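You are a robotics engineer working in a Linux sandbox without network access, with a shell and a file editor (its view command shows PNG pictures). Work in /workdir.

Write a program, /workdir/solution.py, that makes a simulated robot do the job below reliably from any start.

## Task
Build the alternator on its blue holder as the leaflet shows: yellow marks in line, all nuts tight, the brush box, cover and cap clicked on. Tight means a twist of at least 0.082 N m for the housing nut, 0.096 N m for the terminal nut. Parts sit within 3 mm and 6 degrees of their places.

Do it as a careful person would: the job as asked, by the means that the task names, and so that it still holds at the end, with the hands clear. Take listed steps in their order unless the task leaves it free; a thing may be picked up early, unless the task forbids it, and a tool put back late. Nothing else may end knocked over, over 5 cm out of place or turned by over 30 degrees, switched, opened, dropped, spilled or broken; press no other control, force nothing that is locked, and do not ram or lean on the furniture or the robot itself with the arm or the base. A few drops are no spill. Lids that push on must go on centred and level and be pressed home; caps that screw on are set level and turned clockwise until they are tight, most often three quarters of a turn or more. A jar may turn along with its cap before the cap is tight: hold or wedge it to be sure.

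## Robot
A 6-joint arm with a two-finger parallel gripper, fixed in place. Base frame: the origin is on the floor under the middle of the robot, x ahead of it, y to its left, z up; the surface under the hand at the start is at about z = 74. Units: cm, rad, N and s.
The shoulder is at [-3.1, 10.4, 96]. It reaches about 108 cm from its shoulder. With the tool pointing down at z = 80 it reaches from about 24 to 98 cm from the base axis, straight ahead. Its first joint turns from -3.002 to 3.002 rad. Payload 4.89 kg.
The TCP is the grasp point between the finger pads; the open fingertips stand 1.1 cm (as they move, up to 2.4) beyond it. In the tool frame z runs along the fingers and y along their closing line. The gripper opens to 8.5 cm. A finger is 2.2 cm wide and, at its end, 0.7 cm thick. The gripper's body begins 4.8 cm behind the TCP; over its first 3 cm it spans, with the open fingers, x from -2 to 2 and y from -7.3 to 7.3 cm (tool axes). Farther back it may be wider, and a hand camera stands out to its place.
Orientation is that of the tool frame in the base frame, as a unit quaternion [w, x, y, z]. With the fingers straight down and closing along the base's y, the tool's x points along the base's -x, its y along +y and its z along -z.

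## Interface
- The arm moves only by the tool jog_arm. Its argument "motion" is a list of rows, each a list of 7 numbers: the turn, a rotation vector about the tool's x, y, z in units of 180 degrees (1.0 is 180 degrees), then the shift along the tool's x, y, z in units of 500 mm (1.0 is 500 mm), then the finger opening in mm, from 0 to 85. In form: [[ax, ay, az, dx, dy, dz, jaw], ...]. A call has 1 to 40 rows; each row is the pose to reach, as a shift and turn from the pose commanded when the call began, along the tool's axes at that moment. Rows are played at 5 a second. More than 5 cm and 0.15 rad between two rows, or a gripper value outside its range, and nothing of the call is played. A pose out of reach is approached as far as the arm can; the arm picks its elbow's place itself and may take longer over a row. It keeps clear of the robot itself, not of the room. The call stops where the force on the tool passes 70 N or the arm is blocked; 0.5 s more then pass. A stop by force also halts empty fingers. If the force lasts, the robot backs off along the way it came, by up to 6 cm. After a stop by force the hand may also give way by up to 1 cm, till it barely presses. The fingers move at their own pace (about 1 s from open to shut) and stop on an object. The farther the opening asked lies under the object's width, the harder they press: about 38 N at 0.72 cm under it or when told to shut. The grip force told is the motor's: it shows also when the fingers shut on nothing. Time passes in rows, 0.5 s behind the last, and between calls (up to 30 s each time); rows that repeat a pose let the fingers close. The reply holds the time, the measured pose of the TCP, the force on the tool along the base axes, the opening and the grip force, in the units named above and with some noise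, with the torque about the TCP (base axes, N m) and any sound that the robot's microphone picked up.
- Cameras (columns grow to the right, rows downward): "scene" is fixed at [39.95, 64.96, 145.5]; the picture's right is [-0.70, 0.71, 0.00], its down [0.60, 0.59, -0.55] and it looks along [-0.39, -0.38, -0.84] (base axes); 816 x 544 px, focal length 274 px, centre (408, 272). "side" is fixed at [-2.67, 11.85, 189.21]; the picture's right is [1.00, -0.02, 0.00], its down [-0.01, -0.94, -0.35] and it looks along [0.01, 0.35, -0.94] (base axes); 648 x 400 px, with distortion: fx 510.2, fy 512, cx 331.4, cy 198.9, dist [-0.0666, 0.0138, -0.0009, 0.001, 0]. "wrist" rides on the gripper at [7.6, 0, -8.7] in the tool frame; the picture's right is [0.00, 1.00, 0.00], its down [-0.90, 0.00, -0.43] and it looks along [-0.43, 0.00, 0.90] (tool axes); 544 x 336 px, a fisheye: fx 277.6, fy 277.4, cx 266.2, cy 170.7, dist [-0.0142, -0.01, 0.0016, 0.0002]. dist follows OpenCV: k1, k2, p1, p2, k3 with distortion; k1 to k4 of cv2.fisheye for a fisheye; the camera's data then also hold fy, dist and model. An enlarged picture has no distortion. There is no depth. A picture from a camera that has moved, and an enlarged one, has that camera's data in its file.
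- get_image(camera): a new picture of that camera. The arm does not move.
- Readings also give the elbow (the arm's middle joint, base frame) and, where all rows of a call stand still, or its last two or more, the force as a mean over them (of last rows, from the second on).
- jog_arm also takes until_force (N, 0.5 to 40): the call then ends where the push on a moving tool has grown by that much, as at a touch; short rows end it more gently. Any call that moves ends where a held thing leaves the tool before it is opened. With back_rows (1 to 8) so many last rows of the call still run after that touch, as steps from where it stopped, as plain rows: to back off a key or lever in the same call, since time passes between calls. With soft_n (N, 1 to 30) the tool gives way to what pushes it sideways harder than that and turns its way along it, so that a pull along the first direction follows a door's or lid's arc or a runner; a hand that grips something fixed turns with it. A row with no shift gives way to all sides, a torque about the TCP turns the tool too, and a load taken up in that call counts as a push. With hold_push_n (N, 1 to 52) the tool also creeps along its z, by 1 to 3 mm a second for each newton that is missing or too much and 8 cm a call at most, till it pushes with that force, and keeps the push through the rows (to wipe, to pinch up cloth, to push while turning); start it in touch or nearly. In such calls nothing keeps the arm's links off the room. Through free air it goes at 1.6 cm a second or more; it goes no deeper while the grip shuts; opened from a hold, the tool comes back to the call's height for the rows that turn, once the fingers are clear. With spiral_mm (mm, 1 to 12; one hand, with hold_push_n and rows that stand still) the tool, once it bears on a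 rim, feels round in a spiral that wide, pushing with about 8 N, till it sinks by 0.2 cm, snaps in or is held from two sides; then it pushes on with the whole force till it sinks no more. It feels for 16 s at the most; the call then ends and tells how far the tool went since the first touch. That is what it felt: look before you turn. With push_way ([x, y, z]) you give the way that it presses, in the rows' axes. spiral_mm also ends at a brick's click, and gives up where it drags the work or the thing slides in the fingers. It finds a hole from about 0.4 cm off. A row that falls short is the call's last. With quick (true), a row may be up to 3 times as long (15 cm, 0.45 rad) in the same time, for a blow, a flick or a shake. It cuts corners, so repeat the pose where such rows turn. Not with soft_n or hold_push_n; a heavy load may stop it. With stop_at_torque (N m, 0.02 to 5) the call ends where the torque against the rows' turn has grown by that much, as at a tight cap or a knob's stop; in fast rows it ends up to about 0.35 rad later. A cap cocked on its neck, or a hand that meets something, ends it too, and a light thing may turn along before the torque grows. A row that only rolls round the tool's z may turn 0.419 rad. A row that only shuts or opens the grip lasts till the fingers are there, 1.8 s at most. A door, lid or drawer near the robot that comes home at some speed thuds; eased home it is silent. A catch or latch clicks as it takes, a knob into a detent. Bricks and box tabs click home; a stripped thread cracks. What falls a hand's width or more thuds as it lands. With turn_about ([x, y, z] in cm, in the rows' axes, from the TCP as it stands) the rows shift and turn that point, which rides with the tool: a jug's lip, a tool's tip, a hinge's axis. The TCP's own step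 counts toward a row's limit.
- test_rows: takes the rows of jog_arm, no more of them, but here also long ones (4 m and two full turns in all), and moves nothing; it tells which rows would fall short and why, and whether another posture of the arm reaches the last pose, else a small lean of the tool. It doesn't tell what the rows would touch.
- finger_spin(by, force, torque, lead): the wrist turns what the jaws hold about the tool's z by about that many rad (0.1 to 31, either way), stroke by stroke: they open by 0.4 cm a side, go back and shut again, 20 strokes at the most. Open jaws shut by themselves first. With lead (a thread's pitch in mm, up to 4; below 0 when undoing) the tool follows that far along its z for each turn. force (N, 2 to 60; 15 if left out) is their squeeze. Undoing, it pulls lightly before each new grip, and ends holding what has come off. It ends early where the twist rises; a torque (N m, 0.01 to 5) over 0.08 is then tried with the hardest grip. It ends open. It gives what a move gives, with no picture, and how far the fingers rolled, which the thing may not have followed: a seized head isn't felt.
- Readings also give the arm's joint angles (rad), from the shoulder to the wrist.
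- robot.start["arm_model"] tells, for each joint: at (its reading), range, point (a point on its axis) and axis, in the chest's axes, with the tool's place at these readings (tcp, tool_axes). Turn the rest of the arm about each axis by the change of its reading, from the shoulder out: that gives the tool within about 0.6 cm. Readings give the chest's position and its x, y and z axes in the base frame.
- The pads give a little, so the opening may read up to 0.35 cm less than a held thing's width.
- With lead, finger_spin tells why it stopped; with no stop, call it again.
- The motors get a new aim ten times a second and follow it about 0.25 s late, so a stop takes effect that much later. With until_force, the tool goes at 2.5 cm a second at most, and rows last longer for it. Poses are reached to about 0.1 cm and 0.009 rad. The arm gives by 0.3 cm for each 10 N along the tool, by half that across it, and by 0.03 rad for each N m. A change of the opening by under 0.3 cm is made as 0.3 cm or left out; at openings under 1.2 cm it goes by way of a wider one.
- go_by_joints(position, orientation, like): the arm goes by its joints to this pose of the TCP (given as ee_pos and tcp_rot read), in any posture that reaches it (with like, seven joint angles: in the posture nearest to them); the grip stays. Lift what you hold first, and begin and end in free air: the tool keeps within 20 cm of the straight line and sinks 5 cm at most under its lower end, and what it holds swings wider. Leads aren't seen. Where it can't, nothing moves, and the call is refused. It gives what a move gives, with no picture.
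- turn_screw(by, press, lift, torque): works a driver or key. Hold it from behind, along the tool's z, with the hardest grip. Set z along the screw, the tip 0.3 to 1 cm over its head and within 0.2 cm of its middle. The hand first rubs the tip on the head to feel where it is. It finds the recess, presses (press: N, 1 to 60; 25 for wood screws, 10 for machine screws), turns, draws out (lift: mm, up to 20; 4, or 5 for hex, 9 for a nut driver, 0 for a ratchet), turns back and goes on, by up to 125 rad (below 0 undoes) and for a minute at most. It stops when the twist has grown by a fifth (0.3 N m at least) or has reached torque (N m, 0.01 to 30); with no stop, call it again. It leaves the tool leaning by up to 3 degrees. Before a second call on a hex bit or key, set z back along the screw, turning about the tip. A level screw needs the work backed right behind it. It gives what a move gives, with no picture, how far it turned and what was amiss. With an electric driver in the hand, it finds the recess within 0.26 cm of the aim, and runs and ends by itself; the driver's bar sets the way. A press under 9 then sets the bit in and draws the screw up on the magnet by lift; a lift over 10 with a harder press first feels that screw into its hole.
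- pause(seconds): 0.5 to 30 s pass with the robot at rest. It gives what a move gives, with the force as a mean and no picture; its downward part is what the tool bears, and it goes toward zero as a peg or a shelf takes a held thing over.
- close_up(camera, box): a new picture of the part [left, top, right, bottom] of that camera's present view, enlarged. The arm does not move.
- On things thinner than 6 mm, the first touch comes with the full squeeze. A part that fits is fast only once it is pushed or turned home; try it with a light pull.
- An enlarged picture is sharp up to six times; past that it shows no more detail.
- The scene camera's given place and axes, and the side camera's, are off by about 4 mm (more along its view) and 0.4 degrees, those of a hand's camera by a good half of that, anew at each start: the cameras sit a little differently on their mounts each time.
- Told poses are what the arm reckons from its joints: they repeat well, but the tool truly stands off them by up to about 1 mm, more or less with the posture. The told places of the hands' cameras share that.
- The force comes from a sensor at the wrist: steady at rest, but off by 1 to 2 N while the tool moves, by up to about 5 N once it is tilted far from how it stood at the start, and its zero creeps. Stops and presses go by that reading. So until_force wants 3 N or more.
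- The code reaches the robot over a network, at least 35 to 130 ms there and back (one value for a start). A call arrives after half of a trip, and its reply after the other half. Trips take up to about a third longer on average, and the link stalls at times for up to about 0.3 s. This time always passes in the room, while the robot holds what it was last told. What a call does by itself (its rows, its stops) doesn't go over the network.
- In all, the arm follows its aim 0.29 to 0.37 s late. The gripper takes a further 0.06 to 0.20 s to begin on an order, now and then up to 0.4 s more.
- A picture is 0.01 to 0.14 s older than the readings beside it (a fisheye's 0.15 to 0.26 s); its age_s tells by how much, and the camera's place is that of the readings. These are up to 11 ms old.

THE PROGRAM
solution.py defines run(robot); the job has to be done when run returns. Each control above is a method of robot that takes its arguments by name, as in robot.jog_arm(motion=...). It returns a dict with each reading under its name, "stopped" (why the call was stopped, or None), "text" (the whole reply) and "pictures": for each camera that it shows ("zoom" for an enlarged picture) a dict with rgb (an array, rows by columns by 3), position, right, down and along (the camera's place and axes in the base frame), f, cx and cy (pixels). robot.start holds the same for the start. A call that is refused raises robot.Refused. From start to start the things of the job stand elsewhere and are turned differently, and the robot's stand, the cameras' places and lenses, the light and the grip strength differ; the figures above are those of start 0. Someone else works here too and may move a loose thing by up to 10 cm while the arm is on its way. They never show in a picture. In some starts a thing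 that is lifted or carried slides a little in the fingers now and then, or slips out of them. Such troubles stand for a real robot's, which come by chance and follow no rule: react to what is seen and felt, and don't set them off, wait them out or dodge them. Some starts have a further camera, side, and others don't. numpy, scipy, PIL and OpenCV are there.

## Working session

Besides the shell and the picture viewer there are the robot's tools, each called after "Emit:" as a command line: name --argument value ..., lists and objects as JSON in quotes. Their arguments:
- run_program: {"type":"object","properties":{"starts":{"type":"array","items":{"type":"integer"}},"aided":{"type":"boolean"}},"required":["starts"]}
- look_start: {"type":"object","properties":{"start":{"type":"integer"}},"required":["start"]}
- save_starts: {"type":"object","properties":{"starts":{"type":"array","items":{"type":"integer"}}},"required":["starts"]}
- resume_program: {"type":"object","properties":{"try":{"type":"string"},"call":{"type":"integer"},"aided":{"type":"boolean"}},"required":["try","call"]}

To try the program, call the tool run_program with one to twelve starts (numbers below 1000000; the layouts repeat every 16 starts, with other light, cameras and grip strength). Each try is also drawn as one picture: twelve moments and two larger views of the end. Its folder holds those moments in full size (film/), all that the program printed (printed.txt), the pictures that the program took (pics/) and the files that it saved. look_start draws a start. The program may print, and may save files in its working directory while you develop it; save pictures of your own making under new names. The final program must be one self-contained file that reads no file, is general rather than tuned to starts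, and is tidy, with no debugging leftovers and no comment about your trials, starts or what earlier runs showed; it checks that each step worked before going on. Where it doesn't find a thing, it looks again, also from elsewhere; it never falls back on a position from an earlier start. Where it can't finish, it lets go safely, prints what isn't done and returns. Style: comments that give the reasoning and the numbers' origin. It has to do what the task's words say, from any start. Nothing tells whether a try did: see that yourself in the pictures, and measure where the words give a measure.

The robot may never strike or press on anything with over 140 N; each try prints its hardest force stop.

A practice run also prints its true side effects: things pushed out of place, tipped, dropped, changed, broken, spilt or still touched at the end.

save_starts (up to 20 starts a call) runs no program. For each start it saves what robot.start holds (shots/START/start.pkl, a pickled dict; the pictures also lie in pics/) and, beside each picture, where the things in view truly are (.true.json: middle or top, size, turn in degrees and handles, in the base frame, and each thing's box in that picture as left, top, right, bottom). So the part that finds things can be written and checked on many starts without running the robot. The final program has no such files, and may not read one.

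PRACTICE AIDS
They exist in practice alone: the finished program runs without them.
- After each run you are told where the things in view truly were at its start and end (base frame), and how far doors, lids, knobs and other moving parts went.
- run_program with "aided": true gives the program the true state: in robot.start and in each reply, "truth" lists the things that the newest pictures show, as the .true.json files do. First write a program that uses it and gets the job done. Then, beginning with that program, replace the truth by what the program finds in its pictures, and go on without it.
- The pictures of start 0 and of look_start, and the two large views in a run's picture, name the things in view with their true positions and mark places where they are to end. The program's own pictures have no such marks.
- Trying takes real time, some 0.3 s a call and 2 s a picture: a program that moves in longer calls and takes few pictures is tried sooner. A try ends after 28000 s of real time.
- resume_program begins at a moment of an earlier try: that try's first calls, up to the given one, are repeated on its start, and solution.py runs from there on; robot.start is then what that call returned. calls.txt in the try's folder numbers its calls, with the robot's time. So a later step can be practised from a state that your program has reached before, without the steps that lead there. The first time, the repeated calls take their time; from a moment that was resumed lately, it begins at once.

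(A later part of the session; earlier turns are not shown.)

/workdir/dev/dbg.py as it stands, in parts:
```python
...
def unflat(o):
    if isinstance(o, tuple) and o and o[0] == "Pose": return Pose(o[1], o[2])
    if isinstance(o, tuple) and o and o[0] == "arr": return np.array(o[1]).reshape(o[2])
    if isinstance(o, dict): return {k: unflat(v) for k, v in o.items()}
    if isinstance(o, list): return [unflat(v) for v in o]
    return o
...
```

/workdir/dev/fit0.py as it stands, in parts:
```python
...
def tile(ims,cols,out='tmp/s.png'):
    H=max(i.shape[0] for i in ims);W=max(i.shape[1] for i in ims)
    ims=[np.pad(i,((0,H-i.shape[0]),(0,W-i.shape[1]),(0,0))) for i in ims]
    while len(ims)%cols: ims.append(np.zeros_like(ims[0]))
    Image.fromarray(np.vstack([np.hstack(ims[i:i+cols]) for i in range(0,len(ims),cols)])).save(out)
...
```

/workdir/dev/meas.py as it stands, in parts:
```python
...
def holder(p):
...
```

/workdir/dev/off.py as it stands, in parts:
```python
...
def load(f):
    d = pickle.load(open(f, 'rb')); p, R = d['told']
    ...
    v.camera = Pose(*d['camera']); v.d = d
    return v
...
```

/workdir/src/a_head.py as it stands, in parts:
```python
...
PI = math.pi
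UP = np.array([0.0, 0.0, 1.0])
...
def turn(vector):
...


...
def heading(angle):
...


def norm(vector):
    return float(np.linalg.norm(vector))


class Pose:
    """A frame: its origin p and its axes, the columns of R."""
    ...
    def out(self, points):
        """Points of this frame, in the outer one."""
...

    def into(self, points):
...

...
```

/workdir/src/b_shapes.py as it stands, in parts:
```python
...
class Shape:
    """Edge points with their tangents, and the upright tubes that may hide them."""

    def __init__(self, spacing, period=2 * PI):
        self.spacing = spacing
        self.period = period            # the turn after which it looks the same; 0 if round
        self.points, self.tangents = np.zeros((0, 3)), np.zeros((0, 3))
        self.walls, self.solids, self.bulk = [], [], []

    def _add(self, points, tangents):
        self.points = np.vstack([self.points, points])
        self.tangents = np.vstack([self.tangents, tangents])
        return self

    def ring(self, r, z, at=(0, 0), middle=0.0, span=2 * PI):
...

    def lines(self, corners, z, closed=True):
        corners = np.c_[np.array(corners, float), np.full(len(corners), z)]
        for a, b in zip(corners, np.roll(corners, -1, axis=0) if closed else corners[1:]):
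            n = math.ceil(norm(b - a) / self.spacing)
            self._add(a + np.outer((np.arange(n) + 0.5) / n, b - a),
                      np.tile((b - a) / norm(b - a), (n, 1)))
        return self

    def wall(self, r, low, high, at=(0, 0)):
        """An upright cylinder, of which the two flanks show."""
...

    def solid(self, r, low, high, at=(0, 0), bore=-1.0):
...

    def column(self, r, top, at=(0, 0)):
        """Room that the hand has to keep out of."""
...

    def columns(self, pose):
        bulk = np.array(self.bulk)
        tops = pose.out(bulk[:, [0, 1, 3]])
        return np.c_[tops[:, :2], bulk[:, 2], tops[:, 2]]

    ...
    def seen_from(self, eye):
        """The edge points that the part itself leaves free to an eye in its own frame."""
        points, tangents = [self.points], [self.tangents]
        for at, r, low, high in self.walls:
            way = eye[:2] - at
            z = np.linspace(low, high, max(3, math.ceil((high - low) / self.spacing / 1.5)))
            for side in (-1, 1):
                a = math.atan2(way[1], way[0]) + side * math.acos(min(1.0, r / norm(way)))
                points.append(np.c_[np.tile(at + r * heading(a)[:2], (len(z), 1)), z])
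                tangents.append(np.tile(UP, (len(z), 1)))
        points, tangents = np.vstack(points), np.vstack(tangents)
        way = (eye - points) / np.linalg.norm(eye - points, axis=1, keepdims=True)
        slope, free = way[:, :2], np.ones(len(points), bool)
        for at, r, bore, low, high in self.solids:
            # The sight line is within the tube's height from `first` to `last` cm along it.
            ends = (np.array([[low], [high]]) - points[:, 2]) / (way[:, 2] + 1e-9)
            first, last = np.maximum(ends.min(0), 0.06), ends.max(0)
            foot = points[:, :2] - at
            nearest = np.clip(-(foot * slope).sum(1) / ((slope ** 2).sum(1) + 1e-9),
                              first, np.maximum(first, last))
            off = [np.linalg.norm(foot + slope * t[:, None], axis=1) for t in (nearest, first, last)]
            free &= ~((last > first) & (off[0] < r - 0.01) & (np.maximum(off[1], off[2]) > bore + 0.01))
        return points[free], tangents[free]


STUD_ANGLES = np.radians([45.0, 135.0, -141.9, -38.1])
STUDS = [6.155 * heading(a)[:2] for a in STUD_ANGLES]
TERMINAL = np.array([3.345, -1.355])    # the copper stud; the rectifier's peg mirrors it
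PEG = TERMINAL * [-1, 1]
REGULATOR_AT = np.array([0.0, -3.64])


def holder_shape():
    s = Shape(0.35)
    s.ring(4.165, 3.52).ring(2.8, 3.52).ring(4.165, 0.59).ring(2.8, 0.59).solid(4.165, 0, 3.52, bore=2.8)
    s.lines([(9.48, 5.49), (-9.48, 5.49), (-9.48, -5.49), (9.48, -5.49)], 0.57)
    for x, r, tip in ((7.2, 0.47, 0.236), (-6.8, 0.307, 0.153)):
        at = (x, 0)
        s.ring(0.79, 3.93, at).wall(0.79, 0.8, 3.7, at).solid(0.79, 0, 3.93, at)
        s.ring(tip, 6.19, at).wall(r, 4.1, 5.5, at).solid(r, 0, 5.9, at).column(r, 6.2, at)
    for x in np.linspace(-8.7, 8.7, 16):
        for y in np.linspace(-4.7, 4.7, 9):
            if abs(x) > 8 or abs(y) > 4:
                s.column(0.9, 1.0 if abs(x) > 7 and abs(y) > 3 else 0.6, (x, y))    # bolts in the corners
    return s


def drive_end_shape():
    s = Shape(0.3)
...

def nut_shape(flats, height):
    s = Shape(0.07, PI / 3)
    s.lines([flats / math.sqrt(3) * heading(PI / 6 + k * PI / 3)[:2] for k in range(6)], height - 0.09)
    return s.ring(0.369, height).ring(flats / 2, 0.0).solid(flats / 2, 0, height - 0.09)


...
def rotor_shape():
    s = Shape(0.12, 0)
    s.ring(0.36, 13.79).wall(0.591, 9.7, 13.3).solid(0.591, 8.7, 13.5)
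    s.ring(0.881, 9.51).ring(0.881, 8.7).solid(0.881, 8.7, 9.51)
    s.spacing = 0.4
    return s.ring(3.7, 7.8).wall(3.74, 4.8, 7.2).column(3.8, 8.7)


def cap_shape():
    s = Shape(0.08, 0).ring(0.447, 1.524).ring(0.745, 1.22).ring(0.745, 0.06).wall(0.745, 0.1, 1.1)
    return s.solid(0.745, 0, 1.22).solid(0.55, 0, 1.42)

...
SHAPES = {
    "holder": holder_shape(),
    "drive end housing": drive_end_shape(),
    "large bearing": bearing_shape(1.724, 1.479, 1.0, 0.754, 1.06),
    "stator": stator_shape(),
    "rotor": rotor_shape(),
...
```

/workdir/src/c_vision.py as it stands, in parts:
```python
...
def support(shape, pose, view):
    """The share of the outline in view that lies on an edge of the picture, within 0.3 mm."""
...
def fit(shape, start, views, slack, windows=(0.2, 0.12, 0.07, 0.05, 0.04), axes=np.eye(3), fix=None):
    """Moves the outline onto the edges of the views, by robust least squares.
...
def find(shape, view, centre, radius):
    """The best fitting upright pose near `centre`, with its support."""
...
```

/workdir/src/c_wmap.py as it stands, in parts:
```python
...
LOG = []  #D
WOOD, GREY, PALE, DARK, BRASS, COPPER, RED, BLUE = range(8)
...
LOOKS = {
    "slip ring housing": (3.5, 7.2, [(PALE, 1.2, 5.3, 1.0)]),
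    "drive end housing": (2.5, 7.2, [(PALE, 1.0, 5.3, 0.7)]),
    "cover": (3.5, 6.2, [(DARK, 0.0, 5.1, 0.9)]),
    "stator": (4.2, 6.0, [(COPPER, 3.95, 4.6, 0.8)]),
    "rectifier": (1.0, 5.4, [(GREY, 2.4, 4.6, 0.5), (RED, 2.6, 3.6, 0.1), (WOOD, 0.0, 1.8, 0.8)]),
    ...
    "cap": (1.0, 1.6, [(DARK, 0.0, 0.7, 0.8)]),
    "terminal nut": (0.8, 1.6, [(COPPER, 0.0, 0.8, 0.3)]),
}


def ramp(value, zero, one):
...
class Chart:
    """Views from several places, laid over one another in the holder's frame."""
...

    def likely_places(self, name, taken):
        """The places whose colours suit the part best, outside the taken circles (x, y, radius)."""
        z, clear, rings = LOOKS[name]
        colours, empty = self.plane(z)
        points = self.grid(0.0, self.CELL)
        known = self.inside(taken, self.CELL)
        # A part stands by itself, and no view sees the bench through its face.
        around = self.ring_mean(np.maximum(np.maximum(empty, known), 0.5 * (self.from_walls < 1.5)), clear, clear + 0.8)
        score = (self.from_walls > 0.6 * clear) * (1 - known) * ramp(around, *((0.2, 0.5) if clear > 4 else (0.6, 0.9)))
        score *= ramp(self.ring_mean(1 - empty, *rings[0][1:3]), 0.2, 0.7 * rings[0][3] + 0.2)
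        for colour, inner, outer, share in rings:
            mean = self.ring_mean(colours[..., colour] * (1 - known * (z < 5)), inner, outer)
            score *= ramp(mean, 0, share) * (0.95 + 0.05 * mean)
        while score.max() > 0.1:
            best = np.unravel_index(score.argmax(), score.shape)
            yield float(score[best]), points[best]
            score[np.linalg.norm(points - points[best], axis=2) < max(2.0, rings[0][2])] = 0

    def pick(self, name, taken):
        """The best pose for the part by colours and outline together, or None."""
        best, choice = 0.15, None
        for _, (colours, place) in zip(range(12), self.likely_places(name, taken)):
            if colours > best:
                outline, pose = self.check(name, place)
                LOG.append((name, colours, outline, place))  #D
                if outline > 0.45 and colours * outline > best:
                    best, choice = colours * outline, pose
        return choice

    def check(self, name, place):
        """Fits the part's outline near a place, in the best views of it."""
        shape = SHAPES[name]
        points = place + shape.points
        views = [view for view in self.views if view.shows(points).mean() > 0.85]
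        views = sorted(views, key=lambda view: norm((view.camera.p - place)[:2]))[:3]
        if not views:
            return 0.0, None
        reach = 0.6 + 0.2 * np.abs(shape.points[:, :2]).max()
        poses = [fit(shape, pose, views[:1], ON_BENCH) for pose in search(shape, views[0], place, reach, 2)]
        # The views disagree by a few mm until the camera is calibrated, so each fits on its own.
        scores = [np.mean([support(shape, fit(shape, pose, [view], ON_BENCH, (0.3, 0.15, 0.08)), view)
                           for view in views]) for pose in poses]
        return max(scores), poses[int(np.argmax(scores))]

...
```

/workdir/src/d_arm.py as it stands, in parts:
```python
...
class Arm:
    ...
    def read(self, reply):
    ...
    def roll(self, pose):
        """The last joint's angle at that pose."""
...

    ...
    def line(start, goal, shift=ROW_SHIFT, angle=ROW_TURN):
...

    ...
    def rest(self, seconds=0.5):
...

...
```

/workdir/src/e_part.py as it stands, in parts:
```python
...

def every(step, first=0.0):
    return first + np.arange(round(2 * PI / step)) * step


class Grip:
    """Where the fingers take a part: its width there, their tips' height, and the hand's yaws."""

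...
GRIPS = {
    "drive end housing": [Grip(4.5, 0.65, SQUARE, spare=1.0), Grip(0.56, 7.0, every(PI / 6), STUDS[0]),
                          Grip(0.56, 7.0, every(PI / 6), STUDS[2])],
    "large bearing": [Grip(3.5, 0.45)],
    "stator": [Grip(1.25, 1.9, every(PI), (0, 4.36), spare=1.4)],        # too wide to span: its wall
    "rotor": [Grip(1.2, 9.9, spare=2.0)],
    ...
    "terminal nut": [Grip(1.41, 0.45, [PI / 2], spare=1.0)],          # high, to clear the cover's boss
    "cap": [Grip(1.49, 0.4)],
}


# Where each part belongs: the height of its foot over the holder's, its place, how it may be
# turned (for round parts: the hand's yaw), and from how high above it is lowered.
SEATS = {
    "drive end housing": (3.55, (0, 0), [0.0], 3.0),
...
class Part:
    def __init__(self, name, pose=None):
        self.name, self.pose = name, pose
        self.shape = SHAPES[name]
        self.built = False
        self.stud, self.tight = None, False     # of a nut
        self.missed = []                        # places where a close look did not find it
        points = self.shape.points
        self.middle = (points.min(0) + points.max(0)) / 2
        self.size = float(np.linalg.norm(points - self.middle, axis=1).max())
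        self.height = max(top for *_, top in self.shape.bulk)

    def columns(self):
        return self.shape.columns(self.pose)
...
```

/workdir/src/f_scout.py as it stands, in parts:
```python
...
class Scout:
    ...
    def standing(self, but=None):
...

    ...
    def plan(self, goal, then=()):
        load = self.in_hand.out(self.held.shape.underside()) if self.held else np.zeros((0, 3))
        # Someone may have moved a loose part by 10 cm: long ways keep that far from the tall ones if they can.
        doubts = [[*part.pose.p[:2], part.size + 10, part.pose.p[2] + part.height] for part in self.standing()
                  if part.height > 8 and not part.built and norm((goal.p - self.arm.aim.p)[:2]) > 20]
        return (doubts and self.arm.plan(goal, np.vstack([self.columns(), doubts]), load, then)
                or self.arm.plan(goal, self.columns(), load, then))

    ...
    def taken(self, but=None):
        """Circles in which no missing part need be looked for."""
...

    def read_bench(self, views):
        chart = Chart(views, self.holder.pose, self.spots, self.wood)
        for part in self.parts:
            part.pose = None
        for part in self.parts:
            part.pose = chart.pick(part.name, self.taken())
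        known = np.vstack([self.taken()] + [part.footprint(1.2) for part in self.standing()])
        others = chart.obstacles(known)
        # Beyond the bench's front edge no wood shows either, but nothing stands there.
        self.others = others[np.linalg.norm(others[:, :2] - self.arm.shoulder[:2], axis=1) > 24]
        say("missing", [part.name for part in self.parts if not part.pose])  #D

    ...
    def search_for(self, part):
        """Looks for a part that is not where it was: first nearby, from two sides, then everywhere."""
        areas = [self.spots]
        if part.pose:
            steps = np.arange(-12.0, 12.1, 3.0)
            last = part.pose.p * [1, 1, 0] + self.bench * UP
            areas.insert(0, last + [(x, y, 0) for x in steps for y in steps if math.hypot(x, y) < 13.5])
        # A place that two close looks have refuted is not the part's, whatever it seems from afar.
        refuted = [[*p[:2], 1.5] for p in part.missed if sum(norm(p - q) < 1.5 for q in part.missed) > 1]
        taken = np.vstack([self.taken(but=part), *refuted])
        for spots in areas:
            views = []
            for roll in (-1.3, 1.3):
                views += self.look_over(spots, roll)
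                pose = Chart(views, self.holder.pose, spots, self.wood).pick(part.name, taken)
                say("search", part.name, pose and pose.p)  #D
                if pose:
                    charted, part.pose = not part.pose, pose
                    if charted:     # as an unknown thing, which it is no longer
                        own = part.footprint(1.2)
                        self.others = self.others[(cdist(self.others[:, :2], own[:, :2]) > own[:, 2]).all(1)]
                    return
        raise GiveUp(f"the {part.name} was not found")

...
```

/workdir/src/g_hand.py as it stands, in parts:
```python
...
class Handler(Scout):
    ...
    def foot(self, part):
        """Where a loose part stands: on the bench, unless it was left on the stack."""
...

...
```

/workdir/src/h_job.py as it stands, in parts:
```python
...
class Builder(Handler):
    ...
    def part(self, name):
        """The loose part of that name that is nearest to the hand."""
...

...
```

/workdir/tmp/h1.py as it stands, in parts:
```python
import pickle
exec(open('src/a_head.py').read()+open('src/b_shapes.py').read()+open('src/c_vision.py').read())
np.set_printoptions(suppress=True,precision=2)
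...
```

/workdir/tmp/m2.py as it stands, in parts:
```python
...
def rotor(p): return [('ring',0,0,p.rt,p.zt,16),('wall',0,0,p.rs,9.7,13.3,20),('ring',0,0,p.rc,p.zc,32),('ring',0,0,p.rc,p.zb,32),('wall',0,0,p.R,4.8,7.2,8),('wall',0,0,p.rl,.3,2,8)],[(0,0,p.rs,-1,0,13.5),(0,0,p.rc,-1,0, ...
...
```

View /workdir/tmp/s.png

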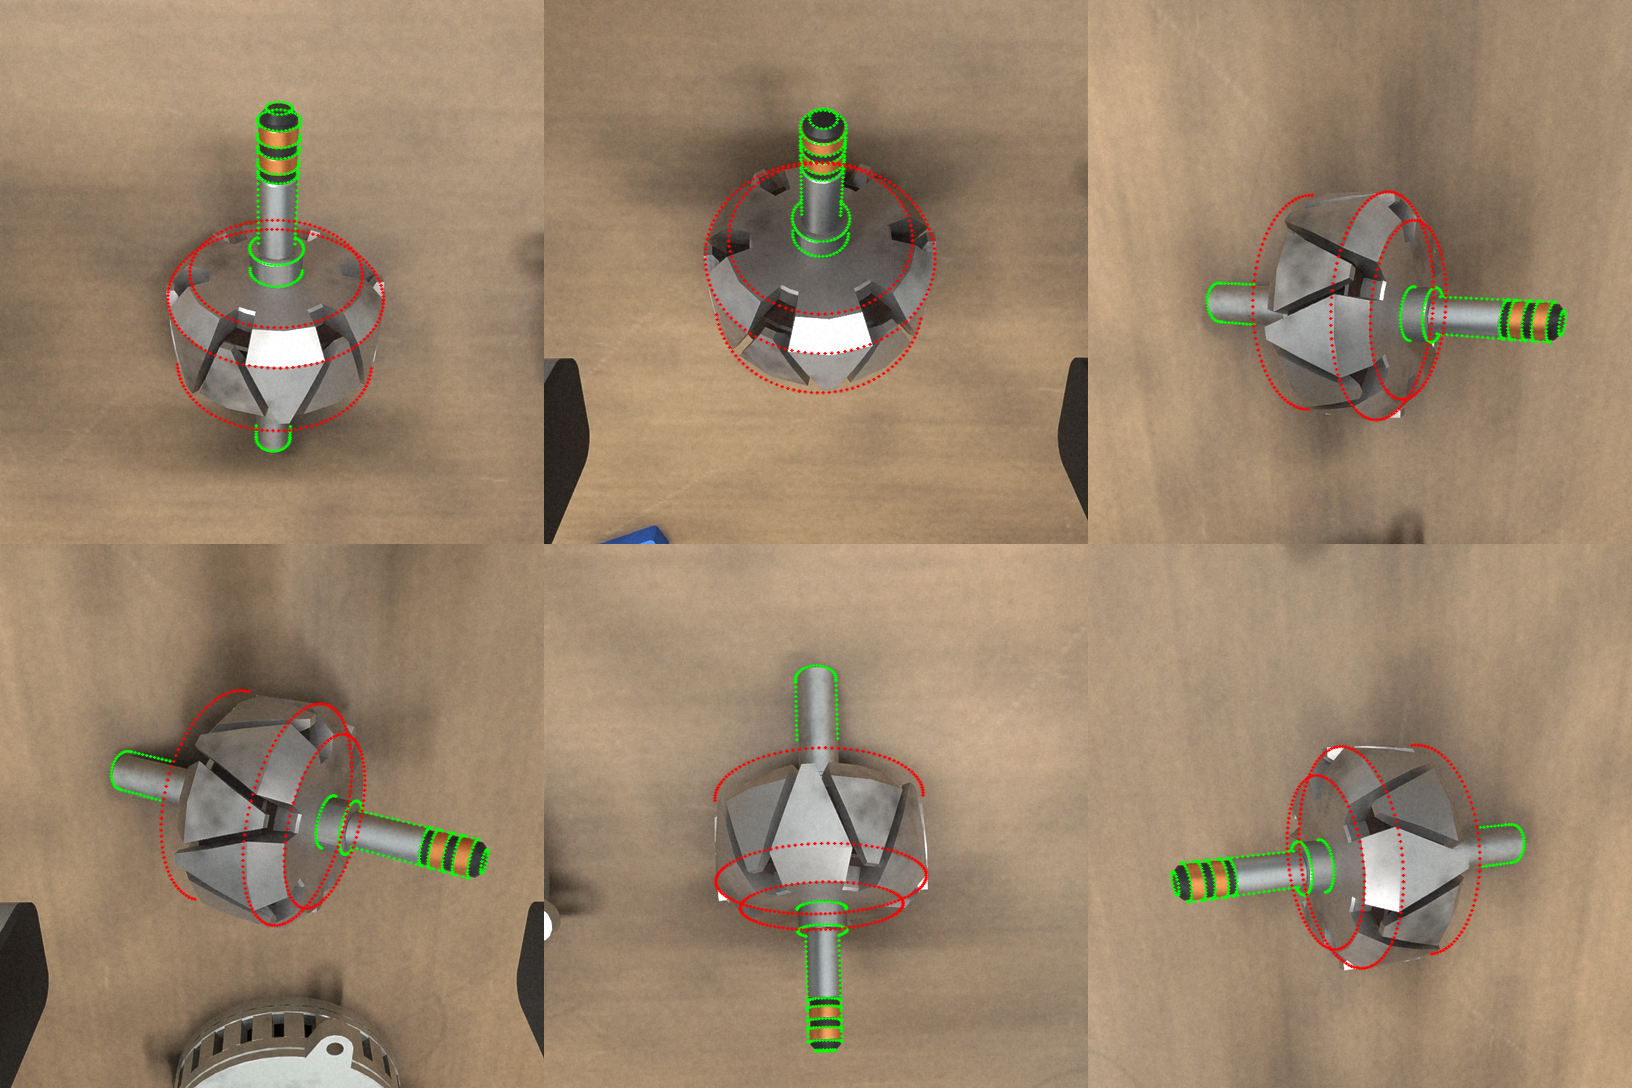

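```bash
cd /workdir
python3 - <<'EOF'
def sub(p, old, new, n=1):
    s=open(p).read(); assert s.count(old)>=1, (p, old); assert n is None or s.count(old)==n, (p, old, s.count(old)); open(p,'w').write(s.replace(old,new))
B='src/b_shapes.py'
sub(B,'''    """Edge points with their tangents, and the upright tubes that may hide them."""

''','''    """Edge points with their tangents, and the upright tubes that may hide them."""

    tilt = 0.0

''')
sub(B,'''    def lines(self, corners, z, closed=True):
        corners = np.c_[np.array(corners, float), np.full(len(corners), z)]
        for a, b in zip(corners, np.roll(corners, -1, axis=0) if closed else corners[1:]):
            n = math.ceil(norm(b - a) / self.spacing)
            self._add(a + np.outer((np.arange(n) + 0.5) / n, b - a),
                      np.tile((b - a) / norm(b - a), (n, 1)))
        return self
''','''    def line(self, a, b):
        way = np.subtract(b, a)
        n = math.ceil(norm(way) / self.spacing)
        return self._add(a + np.outer((np.arange(n) + 0.5) / n, way), np.tile(way / norm(way), (n, 1)))

    def lines(self, corners, z, closed=True):
        for a, b in zip(corners, corners[1:] + corners[:closed]):
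            self.line((*a, z), (*b, z))
        return self
''')
sub(B,'''    def columns(self, pose):
''','''    @functools.cached_property
    def middle(self):
        return (self.points.min(0) + self.points.max(0)) / 2

    @functools.cached_property
    def size(self):
        return float(np.linalg.norm(self.points - self.middle, axis=1).max())

    @property
    def height(self):
        return max(top for *_, top in self.bulk)

    def columns(self, pose):
''')
sub(B,'''        return points[free], tangents[free]

''','''        return points[free], tangents[free]


class Toppled(Shape):
    """A round part that has fallen over, its top towards +x.  This frame is level, under its middle."""

    def __init__(self, upright, tilt):
        super().__init__(upright.spacing)
        self.upright, self.tilt = upright, tilt
        self.skin = np.array([r * heading(a) + z * UP for _, r, _, low, high in upright.solids
                              for z in np.linspace(low, high, 2 + int(high - low)) for a in every(PI / 6)])
        self.rest = self.leaning(tilt)
        self.points = self.rest.out(upright.points)
        for x, y, z in self.rest.out(self.skin):
            self.column(0.4, z, (x, y))

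    def leaning(self, tilt):
        """The part's own frame when it touches the bench at that tilt, with its foot where it is now."""
        R = turn([0, tilt, 0])
        return Pose((-self.upright.height / 2 * math.sin(self.tilt), 0, -(self.skin @ R[2]).min()), R)

    def seen_from(self, eye):
        points, tangents = self.upright.seen_from(self.rest.into(eye))
        return self.rest.out(points), tangents @ self.rest.R.T

''')
sub(B,'''def nut_shape(flats, height):
    s = Shape(0.07, PI / 3)
    s.lines([flats / math.sqrt(3) * heading(PI / 6 + k * PI / 3)[:2] for k in range(6)], height - 0.09)
    return s''','''def nut_shape(flats, height, sides=False):
    s = Shape(0.07, PI / 3)
    corners = [flats / math.sqrt(3) * heading(a)[:2] for a in every(PI / 3, PI / 6)]
    s.lines(corners, height - 0.09)
    for corner in corners if sides else ():
        s.line((*corner, 0.1), (*corner, height - 0.1))
    return s''')
sub(B,'''    s.ring(0.881, 9.51).ring(0.881, 8.7).solid(0.881, 8.7, 9.51)
    s.spacing = 0.4
    return s.ring(3.7, 7.8).wall(3.74, 4.8, 7.2).column(3.8, 8.7)
''','''    s.ring(0.881, 9.51).ring(0.881, 8.7).solid(0.881, 8.7, 9.51)
    s.spacing = 0.25
    for z in (12.02, 12.29, 12.73, 13.03, 13.48):       # the slip rings
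        s.ring(0.6, z)
    s.ring(0.7, 0.0).wall(0.75, 0.2, 4.2).solid(0.7, 0, 4.5)
    s.spacing = 0.4
    return s.ring(3.7, 7.8).wall(3.74, 5.2, 7.4).solid(3.68, 5.45, 7.8).solid(2.8, 4.5, 8.68).column(3.8, 8.7)
''')
s=open(B).read().rstrip('\n')+'''

# How the tall and the round parts come to rest when they fall over: on two rims, or on a side.
TOPPLED = {
    "rotor": [Toppled(SHAPES["rotor"], tilt) for tilt in (1.07, PI / 2, 2.07)],
    "housing nut": [Toppled(nut_shape(1.19, 1.11, sides=True), PI / 2)],
    "bush": [Toppled(SHAPES["bush"], 1.35)],
    "terminal nut": [Toppled(nut_shape(1.41, 0.9, sides=True), PI / 2)],
    "cap": [Toppled(SHAPES["cap"], PI / 2)],
}


def postures(name):
    return [SHAPES[name], *TOPPLED.get(name, ())]


'''
open(B,'w').write(s)
sub('src/a_head.py','''def norm(vector):''','''def every(step, first=0.0):
    """Angles all round."""
    return first + np.arange(round(2 * PI / step)) * step


def norm(vector):''')
E='src/e_part.py'
sub(E,'''def every(step, first=0.0):
    return first + np.arange(round(2 * PI / step)) * step


''','')
sub(E,'''        points = self.shape.points
        self.middle = (points.min(0) + points.max(0)) / 2
        self.size = float(np.linalg.norm(points - self.middle, axis=1).max())
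        self.height = max(top for *_, top in self.shape.bulk)

''','''
    def grips(self):
        if not self.shape.tilt:
            return GRIPS[self.name]
        width, along = TOPPLED_GRIPS[self.name]
        x, _, z = self.shape.rest.out([0, 0, along])
        return [Grip(width, max(0.15, z - 1.0), every(PI), (x, 0), spare=1.6)]

''')
sub(E,'''    "cap": [Grip(1.49, 0.4)],
}

''','''    "cap": [Grip(1.49, 0.4)],
}

# A toppled part is taken across its axis: its width there, and how far that is from its foot.
TOPPLED_GRIPS = {"rotor": (1.2, 11.5), "housing nut": (1.37, 0.55), "bush": (2.08, 1.9),
                 "terminal nut": (1.63, 0.45), "cap": (1.49, 0.8)}
''')
W='src/c_wmap.py'
sub(W,'''    "terminal nut": (0.8, 1.6, [(COPPER, 0.0, 0.8, 0.3)]),
}
''','''    "terminal nut": (0.8, 1.6, [(COPPER, 0.0, 0.8, 0.3)]),
}
TOPPLED_LOOKS = {**LOOKS, "rotor": (5.0, 8.0, [(GREY, 0.0, 2.8, 1.0)])}
''')
sub(W,'''    def likely_places(self, name, taken):
        """The places whose colours suit the part best, outside the taken circles (x, y, radius)."""
        z, clear, rings = LOOKS[name]''','''    def likely_places(self, looks, taken):
        """The places whose colours suit a part's looks best, outside the taken circles (x, y, radius)."""
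        z, clear, rings = looks''')
s=open(W).read()
old=s[s.index("    def pick(self, name, taken):"):s.index("        points = place + shape.points")]
sub(W,old,'''    def pick(self, name, shapes, taken):
        """The best of a part's shapes and its pose, by colours and outline together; or no pose."""
        best, choice = 0.15, (shapes[0], None)
        for shape in shapes:
            looks = (TOPPLED_LOOKS if shape.tilt else LOOKS)[name]
            for colours, place in itertools.islice(self.likely_places(looks, taken), 12):
                if colours > best:
                    outline, pose = self.check(shape, place)
                    LOG.append((name, shape.tilt, colours, outline, place))  #D
                    if outline > 0.45 and colours * outline > best:
                        best, choice = colours * outline, (shape, pose)
        return choice

    def check(self, shape, place):
        """Fits an outline near a place, in the best views of it."""
''')
F='src/f_scout.py'
sub(F,"            part.pose = chart.pick(part.name, self.taken())","            _, part.pose = chart.pick(part.name, [part.shape], self.taken())")
sub(F,'''                pose = Chart(views, self.holder.pose, spots, self.wood).pick(part.name, taken)
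                say("search", part.name, pose and pose.p)  #D
                if pose:
                    charted, part.pose = not part.pose, pose''','''                chart = Chart(views, self.holder.pose, spots, self.wood)
                shape, pose = chart.pick(part.name, postures(part.name), taken)
                say("search", part.name, shape.tilt, pose and (pose.p, pose.yaw))  #D
                if pose:
                    charted, part.shape, part.pose = not part.pose, shape, pose''')
sub(F,'''        doubts = [[*part.pose.p[:2], part.size + 10, part.pose.p[2] + part.height] for part in self.standing()
                  if part.height > 8 and not part.built and norm((goal.p - self.arm.aim.p)[:2]) > 20]''','''        doubts = [[*part.pose.p[:2], 16.0, part.pose.p[2] + part.shape.height] for part in self.standing()
                  if part.shape.height > 8 and not part.built and norm((goal.p - self.arm.aim.p)[:2]) > 20]''')
import re
for p in ('src/g_hand.py','src/h_job.py'):
    s=open(p).read(); s=re.sub(r'\bpart\.(middle|size|height)\b', r'part.shape.\1', s); open(p,'w').write(s)
EOF
cat > tmp/u2.py <<'EOF'
exec(open('/workdir/dev/off.py').read())
def say(*a): print(*a)
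views=[load(f) for f in sorted(glob.glob('/workdir/runs/027_start1/v*lying.pk'))]
for v in views:
    t=time.time()
    print([(round(sc,2),p.p,round(p.yaw,2)) for sc,p in (find(s,v,np.array([15.3,49.0,74.05]),1.5) for s in postures('rotor'))], round(time.time()-t,1))
for run,tag,last in (('025_start1','0200_stator',(10.1,44.5)),('025_start0','0141_stator',(-31,52.9))):
    exec(open('/workdir/dev/dbg.py').read())
    st_=unflat(eval(open(f'/workdir/runs/{run}/state_{tag}.txt').read()))
    H=st_['holder']['pose']; wood=st_['w']['wood']
    fs=sorted(glob.glob(f'/workdir/runs/{run}/s0*.pk')); groups=sorted({f.split('/')[-1][:5] for f in fs})
    print(groups)
    steps=np.arange(-12.,12.1,3); spots=np.array([*last,74.05])+[(x,y,0) for x in steps for y in steps if math.hypot(x,y)<13.5]
    for g in groups[-4:-2]:
        vs=[load(f) for f in fs if g in f]; t=time.time(); LOG.clear()
        ch=Chart(vs,H,spots,wood); s,p=ch.pick('rotor',postures('rotor'),np.zeros((0,3)))
        print(g,s.tilt,p and (p.p,p.yaw),round(time.time()-t,1)); [print('   ',l) for l in LOG]
for run in ('025_start0','025_start1','025_start2','025_start3'):
  for f in sorted(glob.glob(f'/workdir/runs/{run}/v*rotor.pk')):
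    v=load(f); p=Pose(*v.d['pose']); s=SHAPES['rotor']; q=fit(s,p,[v],(0.1,.1,.1,.01,.01,0))
    print(f[14:], round(support(s,p,v),2), round(support(s,q,v),2), q.p-p.p)
EOF
python3 tmp/u2.py
```

```text
[(0.25, array([15.01, 49.51, 74.05]), -0.0), (0.64, array([14.87, 49.4 , 73.99]), -2.34), (0.28, array([15.71, 49.27, 74.05]), 0.42), (0.46, array([14.93, 49.38, 74.05]), 0.77)] 1.1
[(0.14, array([14.54, 49.07, 74.05]), 0.0), (0.72, array([14.88, 49.33, 74.02]), -2.35), (0.23, array([16.71, 47.83, 74.04]), 2.58), (0.6, array([14.9 , 49.38, 74.05]), 0.82)] 1.1
[(0.35, array([14.14, 48.53, 74.05]), 0.03), (0.68, array([14.89, 49.36, 74.  ]), -2.35), (0.15, array([14.43, 50.41, 74.05]), -0.76), (0.33, array([15.07, 49.48, 74.03]), 0.75)] 1.1
[(0.22, array([15.3 , 47.41, 74.05]), -0.0), (0.57, array([14.94, 49.28, 73.99]), -2.37), (0.33, array([15.06, 49.36, 74.06]), -2.64), (0.51, array([14.94, 49.38, 74.06]), 0.76)] 1.1
[(0.21, array([16.12, 50.69, 74.04]), -0.06), (0.2, array([16.61, 47.83, 74.05]), 2.34), (0.42, array([15.28, 49.38, 74.05]), -2.41), (0.42, array([14.94, 49.41, 74.05]), 0.83)] 1.1
[(0.28, array([13.92, 48.75, 74.05]), -0.09), (0.58, array([14.85, 49.4 , 74.  ]), -2.33), (0.38, array([15.08, 49.59, 74.05]), -2.27), (0.31, array([15.04, 49.16, 74.04]), 0.77)] 1.1
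['s0021', 's0071', 's0130', 's0228', 's0232', 's0256', 's0275']
s0228 2.07 (array([ 7.082, 60.064, 74.143]), 1.5047852703096867) 11.2
    ('rotor', 0.0, 0.28193235397338867, np.float64(0.1950177699327469), array([10.078, 29.741, 74.049]))
    ('rotor', 0.0, 0.26430544257164, np.float64(0.16093605011701584), array([ 7.521, 32.275, 74.059]))
    ('rotor', 0.0, 0.25887221097946167, np.float64(0.16040056943893433), array([18.32 , 21.578, 74.016]))
    ('rotor', 0.0, 0.2472529262304306, np.float64(0.1697414591908455), array([12.636, 27.208, 74.039]))
    ('rotor', 0.0, 0.23681305348873138, np.float64(0.16403211653232574), array([ 4.963, 34.808, 74.069]))
    ('rotor', 0.0, 0.22014141082763672, np.float64(0.22044217586517334), array([15.762, 24.111, 74.026]))
    ('rotor', 0.0, 0.2162092924118042, np.float64(0.39969298243522644), array([ 6.554, 57.161, 74.134]))
    ('rotor', 0.0, 0.2147664725780487, np.float64(0.5139484405517578), array([44.369, 45.602, 74.061]))
    ('rotor', 0.0, 0.21165421605110168, np.float64(0.1916092336177826), array([ 1.837, 37.905, 74.081]))
    ('rotor', 0.0, 0.20083756744861603, np.float64(0.21535645425319672), array([-0.721, 40.438, 74.091]))
    ('rotor', 0.0, 0.1866639405488968, np.float64(0.2860628068447113), array([-3.562, 43.253, 74.103]))
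    ('rotor', 0.0, 0.1649426817893982, np.float64(0.2797628790140152), array([ 6.819, 60.839, 74.144]))
    ('rotor', 1.07, 0.9918686151504517, np.float64(0.30888423323631287), array([ 4.712, 57.859, 74.137]))
    ('rotor', 1.07, 0.9857125878334045, np.float64(0.35731756687164307), array([ 5.83 , 60.693, 74.145]))
    ('rotor', 1.07, 0.9738946557044983, np.float64(0.36220628023147583), array([ 3.004, 60.114, 74.146]))
    ('rotor', 1.07, 0.9559949040412903, np.float64(0.35754796862602234), array([ 2.708, 62.941, 74.155]))
    ('rotor', 1.07, 0.8376983404159546, np.float64(0.3186187744140625), array([ 1.318, 57.843, 74.141]))
    ('rotor', 1.07, 0.7732871174812317, np.float64(0.6270764470100403), array([15.216, 49.706, 74.103]))
    ('rotor', 1.07, 0.7576421499252319, np.float64(0.3624529093503952), array([ 0.311, 61.374, 74.152]))
    ('rotor', 1.07, 0.685897707939148, np.float64(0.4500148296356201), array([ 5.534, 63.52 , 74.153]))
    ('rotor', 1.5707963267948966, 0.9918686151504517, np.float64(0.35582153499126434), array([ 4.712, 57.859, 74.137]))
    ('rotor', 1.5707963267948966, 0.9857125878334045, np.float64(0.4928728938102722), array([ 5.83 , 60.693, 74.145]))
    ('rotor', 1.5707963267948966, 0.9738946557044983, np.float64(0.3668361008167267), array([ 3.004, 60.114, 74.146]))
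    ('rotor', 1.5707963267948966, 0.9559949040412903, np.float64(0.3870711028575897), array([ 2.708, 62.941, 74.155]))
    ('rotor', 1.5707963267948966, 0.8376983404159546, np.float64(0.355820968747139), array([ 1.318, 57.843, 74.141]))
    ('rotor', 1.5707963267948966, 0.7732871174812317, np.float64(0.4422312080860138), array([15.216, 49.706, 74.103]))
    ('rotor', 1.5707963267948966, 0.7576421499252319, np.float64(0.35044504702091217), array([ 0.311, 61.374, 74.152]))
    ('rotor', 1.5707963267948966, 0.685897707939148, np.float64(0.49351146817207336), array([ 5.534, 63.52 , 74.153]))
    ('rotor', 2.07, 0.9918686151504517, np.float64(0.4390585273504257), array([ 4.712, 57.859, 74.137]))
    ('rotor', 2.07, 0.9857125878334045, np.float64(0.5528067946434021), array([ 5.83 , 60.693, 74.145]))
    ('rotor', 2.07, 0.9738946557044983, np.float64(0.444374144077301), array([ 3.004, 60.114, 74.146]))
    ('rotor', 2.07, 0.9559949040412903, np.float64(0.3861943781375885), array([ 2.708, 62.941, 74.155]))
    ('rotor', 2.07, 0.8376983404159546, np.float64(0.558058887720108), array([ 1.318, 57.843, 74.141]))
    ('rotor', 2.07, 0.7732871174812317, np.float64(0.6335723698139191), array([15.216, 49.706, 74.103]))
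    ('rotor', 2.07, 0.7576421499252319, np.float64(0.48433956503868103), array([ 0.311, 61.374, 74.152]))
    ('rotor', 2.07, 0.685897707939148, np.float64(0.4886445999145508), array([ 5.534, 63.52 , 74.153]))
s0232 1.07 (array([14.688, 49.525, 74.101]), -2.3277228807328605) 8.3
    ('rotor', 0.0, 0.40910840034484863, np.float64(0.37967005372047424), array([13.235, 49.98 , 74.106]))
    ('rotor', 0.0, 0.15205760300159454, np.float64(0.32349690794944763), array([ 2.171, 56.998, 74.137]))
    ('rotor', 1.07, 0.9775311946868896, np.float64(0.24101150035858154), array([ 3.72 , 58.278, 74.14 ]))
    ('rotor', 1.07, 0.9647166728973389, np.float64(0.3015543818473816), array([ 1.294, 62.934, 74.156]))
    ('rotor', 1.07, 0.963438093662262, np.float64(0.2981750965118408), array([ 4.553, 61.677, 74.149]))
    ('rotor', 1.07, 0.9204171895980835, np.float64(0.2717694640159607), array([ 0.181, 58.969, 74.145]))
    ('rotor', 1.07, 0.8374983668327332, np.float64(0.7216055691242218), array([15.215, 49.989, 74.104]))
    ('rotor', 1.07, 0.6794406175613403, np.float64(0.2834818959236145), array([-1.245, 61.508, 74.154]))
    ('rotor', 1.5707963267948966, 0.9775311946868896, np.float64(0.37520623207092285), array([ 3.72 , 58.278, 74.14 ]))
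    ('rotor', 1.5707963267948966, 0.9647166728973389, np.float64(0.2823057770729065), array([ 1.294, 62.934, 74.156]))
    ('rotor', 1.5707963267948966, 0.963438093662262, np.float64(0.37960681319236755), array([ 4.553, 61.677, 74.149]))
    ('rotor', 1.5707963267948966, 0.9204171895980835, np.float64(0.18149949610233307), array([ 0.181, 58.969, 74.145]))
    ('rotor', 1.5707963267948966, 0.8374983668327332, np.float64(0.47279198467731476), array([15.215, 49.989, 74.104]))
    ('rotor', 1.5707963267948966, 0.6794406175613403, np.float64(0.3148325979709625), array([-1.245, 61.508, 74.154]))
    ('rotor', 2.07, 0.9775311946868896, np.float64(0.3858909606933594), array([ 3.72 , 58.278, 74.14 ]))
    ('rotor', 2.07, 0.9647166728973389, np.float64(0.42222246527671814), array([ 1.294, 62.934, 74.156]))
    ('rotor', 2.07, 0.963438093662262, np.float64(0.5206270813941956), array([ 4.553, 61.677, 74.149]))
    ('rotor', 2.07, 0.9204171895980835, np.float64(0.31189218163490295), array([ 0.181, 58.969, 74.145]))
    ('rotor', 2.07, 0.8374983668327332, np.float64(0.6050362288951874), array([15.215, 49.989, 74.104]))
    ('rotor', 2.07, 0.6794406175613403, np.float64(0.32082822918891907), array([-1.245, 61.508, 74.154]))
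['s0033', 's0161', 's0185', 's0192', 's0217', 's0260']
s0185 1.07 (array([-39.426,  47.933,  74.115]), 0.5428709743354592) 13.4
    ('rotor', 0.0, 0.45604538917541504, np.float64(0.06408397853374481), array([-55.514,  72.786,  74.204]))
    ('rotor', 0.0, 0.39704039692878723, np.float64(0.08531944453716278), array([-53.092,  70.005,  74.194]))
    ('rotor', 0.0, 0.38513123989105225, np.float64(0.07232075929641724), array([-55.47 ,  67.186,  74.192]))
    ('rotor', 0.0, 0.36517202854156494, np.float64(0.15843366086483002), array([-53.338,  75.803,  74.207]))
    ('rotor', 0.0, 0.3150422275066376, np.float64(0.11347310990095139), array([-52.454,  65.21 ,  74.182]))
    ('rotor', 0.0, 0.28084102272987366, 0.0, array([-55.262,  40.987,  74.135]))
    ('rotor', 0.0, 0.2761777341365814, np.float64(0.4127604365348816), array([-37.916,  47.925,  74.119]))
    ('rotor', 0.0, 0.2591562569141388, 0.0, array([-55.231,  37.187,  74.127]))
    ('rotor', 0.0, 0.25063127279281616, 0.0, array([-55.2  ,  33.187,  74.118]))
    ('rotor', 0.0, 0.2470138967037201, 0.0, array([-55.17 ,  29.387,  74.11 ]))
    ('rotor', 0.0, 0.2302679419517517, 0.0, array([-55.312,  47.387,  74.149]))
    ('rotor', 0.0, 0.21910913288593292, 0.0, array([-55.438,  63.186,  74.183]))
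    ('rotor', 1.07, 0.9839535355567932, np.float64(0.36148133873939514), array([-35.891,  69.942,  74.163]))
    ('rotor', 1.07, 0.9831464886665344, np.float64(0.31435662508010864), array([-34.712,  72.551,  74.167]))
    ('rotor', 1.07, 0.9825871586799622, np.float64(0.35635268688201904), array([-37.513,  72.729,  74.172]))
    ('rotor', 1.07, 0.9809812903404236, np.float64(0.3487339913845062), array([-36.735,  75.535,  74.177]))
    ('rotor', 1.07, 0.9149097800254822, np.float64(0.3435788154602051), array([-38.693,  70.119,  74.169]))
    ('rotor', 1.07, 0.7686325311660767, np.float64(0.6874750256538391), array([-40.116,  47.907,  74.123]))
    ('rotor', 1.07, 0.7599111795425415, np.float64(0.361743688583374), array([-40.312,  72.507,  74.177]))
    ('rotor', 1.07, 0.7016458511352539, np.float64(0.3164893090724945), array([-39.535,  75.513,  74.182]))
    ('rotor', 1.07, 0.6771461367607117, 0.0, array([-18.341,  76.281,  74.146]))
    ('rotor', 1.07, 0.6425936222076416, np.float64(0.4012777805328369), array([-33.093,  70.164,  74.159]))
    ('rotor', 1.07, 0.6158440709114075, 0.0, array([-18.317,  73.281,  74.139]))
    ('rotor', 1.07, 0.5726650357246399, np.float64(0.33942943811416626), array([-37.472,  67.529,  74.161]))
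    ('rotor', 1.5707963267948966, 0.9839535355567932, np.float64(0.41521304845809937), array([-35.891,  69.942,  74.163]))
    ('rotor', 1.5707963267948966, 0.9831464886665344, np.float64(0.35014858841896057), array([-34.712,  72.551,  74.167]))
    ('rotor', 1.5707963267948966, 0.9825871586799622, np.float64(0.34993836283683777), array([-37.513,  72.729,  74.172]))
    ('rotor', 1.5707963267948966, 0.9809812903404236, np.float64(0.4158017933368683), array([-36.735,  75.535,  74.177]))
    ('rotor', 1.5707963267948966, 0.9149097800254822, np.float64(0.3072264492511749), array([-38.693,  70.119,  74.169]))
    ('rotor', 1.5707963267948966, 0.7686325311660767, np.float64(0.2006376087665558), array([-40.116,  47.907,  74.123]))
    ('rotor', 1.5707963267948966, 0.7599111795425415, np.float64(0.275566041469574), array([-40.312,  72.507,  74.177]))
    ('rotor', 1.5707963267948966, 0.7016458511352539, np.float64(0.41671934723854065), array([-39.535,  75.513,  74.182]))
    ('rotor', 1.5707963267948966, 0.6771461367607117, 0.0, array([-18.341,  76.281,  74.146]))
    ('rotor', 1.5707963267948966, 0.6425936222076416, np.float64(0.33585116267204285), array([-33.093,  70.164,  74.159]))
    ('rotor', 1.5707963267948966, 0.6158440709114075, 0.0, array([-18.317,  73.281,  74.139]))
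    ('rotor', 1.5707963267948966, 0.5726650357246399, np.float64(0.3184875249862671), array([-37.472,  67.529,  74.161]))
    ('rotor', 2.07, 0.9839535355567932, np.float64(0.4461138844490051), array([-35.891,  69.942,  74.163]))
    ('rotor', 2.07, 0.9831464886665344, np.float64(0.46291735768318176), array([-34.712,  72.551,  74.167]))
    ('rotor', 2.07, 0.9825871586799622, np.float64(0.43666887283325195), array([-37.513,  72.729,  74.172]))
    ('rotor', 2.07, 0.9809812903404236, np.float64(0.4211988151073456), array([-36.735,  75.535,  74.177]))
    ('rotor', 2.07, 0.9149097800254822, np.float64(0.42307621240615845), array([-38.693,  70.119,  74.169]))
    ('rotor', 2.07, 0.7686325311660767, np.float64(0.5342076420783997), array([-40.116,  47.907,  74.123]))
    ('rotor', 2.07, 0.7599111795425415, np.float64(0.38567662239074707), array([-40.312,  72.507,  74.177]))
    ('rotor', 2.07, 0.7016458511352539, np.float64(0.4813053011894226), array([-39.535,  75.513,  74.182]))
    ('rotor', 2.07, 0.6771461367607117, 0.0, array([-18.341,  76.281,  74.146]))
    ('rotor', 2.07, 0.6425936222076416, np.float64(0.3581025302410126), array([-33.093,  70.164,  74.159]))
    ('rotor', 2.07, 0.6158440709114075, np.float64(0.38771912455558777), array([-18.317,  73.281,  74.139]))
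    ('rotor', 2.07, 0.5726650357246399, np.float64(0.3703097999095917), array([-37.472,  67.529,  74.161]))
s0192 1.07 (array([-39.632,  48.288,  74.113]), 0.48772394555893095) 14.4
    ('rotor', 0.0, 0.31032752990722656, np.float64(0.3963543623685837), array([-39.118,  48.115,  74.122]))
    ('rotor', 0.0, 0.1795118749141693, np.float64(0.4678860008716583), array([-37.275,  67.931,  74.161]))
    ('rotor', 0.0, 0.1604631394147873, np.float64(0.32064101099967957), array([-17.304,  71.689,  74.134]))
    ('rotor', 0.0, 0.15705908834934235, np.float64(0.32189884781837463), array([-35.299,  70.946,  74.164]))
    ('rotor', 1.07, 0.9910370707511902, np.float64(0.29434650391340256), array([-36.891,  69.934,  74.165]))
    ('rotor', 1.07, 0.9897717237472534, np.float64(0.2894095852971077), array([-35.31 ,  72.346,  74.167]))
    ('rotor', 1.07, 0.9843495488166809, np.float64(0.32282426208257675), array([-36.929,  74.734,  74.175]))
    ('rotor', 1.07, 0.9079712629318237, np.float64(0.2845052033662796), array([-38.51 ,  72.321,  74.173]))
    ('rotor', 1.07, 0.8199934959411621, np.float64(0.7454038858413696), array([-39.918,  48.109,  74.123]))
    ('rotor', 1.07, 0.772668719291687, np.float64(0.28045031428337097), array([-39.689,  69.711,  74.169]))
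    ('rotor', 1.07, 0.7189452648162842, np.float64(0.3023390397429466), array([-34.542,  76.353,  74.175]))
    ('rotor', 1.07, 0.7091324925422668, np.float64(0.34705473482608795), array([-41.308,  72.099,  74.177]))
    ('rotor', 1.07, 0.7066314816474915, np.float64(0.31565946340560913), array([-39.342,  76.314,  74.183]))
    ('rotor', 1.07, 0.6532343626022339, np.float64(0.36587876081466675), array([-18.138,  75.883,  74.145]))
    ('rotor', 1.07, 0.6286769509315491, np.float64(0.46128320693969727), array([-17.915,  73.085,  74.138]))
    ('rotor', 1.5707963267948966, 0.9910370707511902, np.float64(0.2960265204310417), array([-36.891,  69.934,  74.165]))
    ('rotor', 1.5707963267948966, 0.9897717237472534, np.float64(0.3309839367866516), array([-35.31 ,  72.346,  74.167]))
    ('rotor', 1.5707963267948966, 0.9843495488166809, np.float64(0.2830197438597679), array([-36.929,  74.734,  74.175]))
    ('rotor', 1.5707963267948966, 0.9079712629318237, np.float64(0.28511618077754974), array([-38.51 ,  72.321,  74.173]))
    ('rotor', 1.5707963267948966, 0.8199934959411621, np.float64(0.5858108997344971), array([-39.918,  48.109,  74.123]))
    ('rotor', 1.5707963267948966, 0.772668719291687, np.float64(0.2653282582759857), array([-39.689,  69.711,  74.169]))
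    ('rotor', 1.5707963267948966, 0.7189452648162842, np.float64(0.3506036847829819), array([-34.542,  76.353,  74.175]))
    ('rotor', 1.5707963267948966, 0.7091324925422668, np.float64(0.3770012706518173), array([-41.308,  72.099,  74.177]))
    ('rotor', 1.5707963267948966, 0.7066314816474915, np.float64(0.3322594165802002), array([-39.342,  76.314,  74.183]))
    ('rotor', 1.5707963267948966, 0.6532343626022339, np.float64(0.22245797514915466), array([-18.138,  75.883,  74.145]))
    ('rotor', 1.5707963267948966, 0.6286769509315491, np.float64(0.46644115447998047), array([-17.915,  73.085,  74.138]))
    ('rotor', 2.07, 0.9910370707511902, np.float64(0.2832692787051201), array([-36.891,  69.934,  74.165]))
    ('rotor', 2.07, 0.9897717237472534, np.float64(0.38943465054035187), array([-35.31 ,  72.346,  74.167]))
    ('rotor', 2.07, 0.9843495488166809, np.float64(0.3929928094148636), array([-36.929,  74.734,  74.175]))
    ('rotor', 2.07, 0.9079712629318237, np.float64(0.31535470485687256), array([-38.51 ,  72.321,  74.173]))
    ('rotor', 2.07, 0.8199934959411621, np.float64(0.49190227687358856), array([-39.918,  48.109,  74.123]))
    ('rotor', 2.07, 0.772668719291687, np.float64(0.3597908020019531), array([-39.689,  69.711,  74.169]))
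    ('rotor', 2.07, 0.7189452648162842, np.float64(0.393794983625412), array([-34.542,  76.353,  74.175]))
    ('rotor', 2.07, 0.7091324925422668, np.float64(0.3075658679008484), array([-41.308,  72.099,  74.177]))
    ('rotor', 2.07, 0.7066314816474915, np.float64(0.4787819981575012), array([-39.342,  76.314,  74.183]))
    ('rotor', 2.07, 0.6532343626022339, np.float64(0.46847212314605713), array([-18.138,  75.883,  74.145]))
    ('rotor', 2.07, 0.6286769509315491, np.float64(0.3884037137031555), array([-17.915,  73.085,  74.138]))
025_start0/v0144_look_rotor.pk 0.62 0.63 [-0.03   0.012  0.054]
025_start0/v0148_grip_rotor.pk 0.69 0.71 [-0.028  0.001  0.005]
025_start0/v0164_look_rotor.pk 0.58 0.6 [-0.005  0.01   0.048]
025_start0/v0175_look_rotor.pk 0.08 0.07 [-0.024 -0.015  0.005]
025_start1/v0040_look_rotor.pk 0.63 0.69 [-0.005  0.02   0.051]
025_start1/v0044_grip_rotor.pk 0.76 0.74 [-0.009 -0.014 -0.004]
025_start1/v0049_hand_rotor.pk 0.67 0.73 [-0.011 -0.03  -0.016]
025_start1/v0205_look_rotor.pk 0.63 0.62 [-0.004  0.022  0.051]
025_start1/v0219_look_rotor.pk 0.19 0.19 [-0.008  0.022 -0.001]
025_start2/v0150_look_rotor.pk 0.67 0.72 [ 0.003 -0.011  0.041]
025_start2/v0155_grip_rotor.pk 0.63 0.69 [ 0.029  0.015 -0.007]
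025_start2/v0160_hand_rotor.pk 0.59 0.74 [ 0.045 -0.041 -0.028]
025_start2/v0170_ver0_rotor.pk 0.7 0.73 [-0.012  0.005  0.022]
025_start2/v0170_ver1_rotor.pk 0.56 0.6 [-0.011  0.018  0.056]
025_start3/v0156_look_rotor.pk 0.47 0.56 [-0.033 -0.076  0.052]
025_start3/v0160_grip_rotor.pk 0.28 0.59 [-0.002 -0.068  0.113]
025_start3/v0164_hand_rotor.pk 0.32 0.58 [ 0.044 -0.046  0.102]
025_start3/v0174_ver0_rotor.pk 0.66 0.64 [0.003 0.001 0.014]
025_start3/v0174_ver1_rotor.pk 0.66 0.68 [-0.016  0.022  0.05 ]
```

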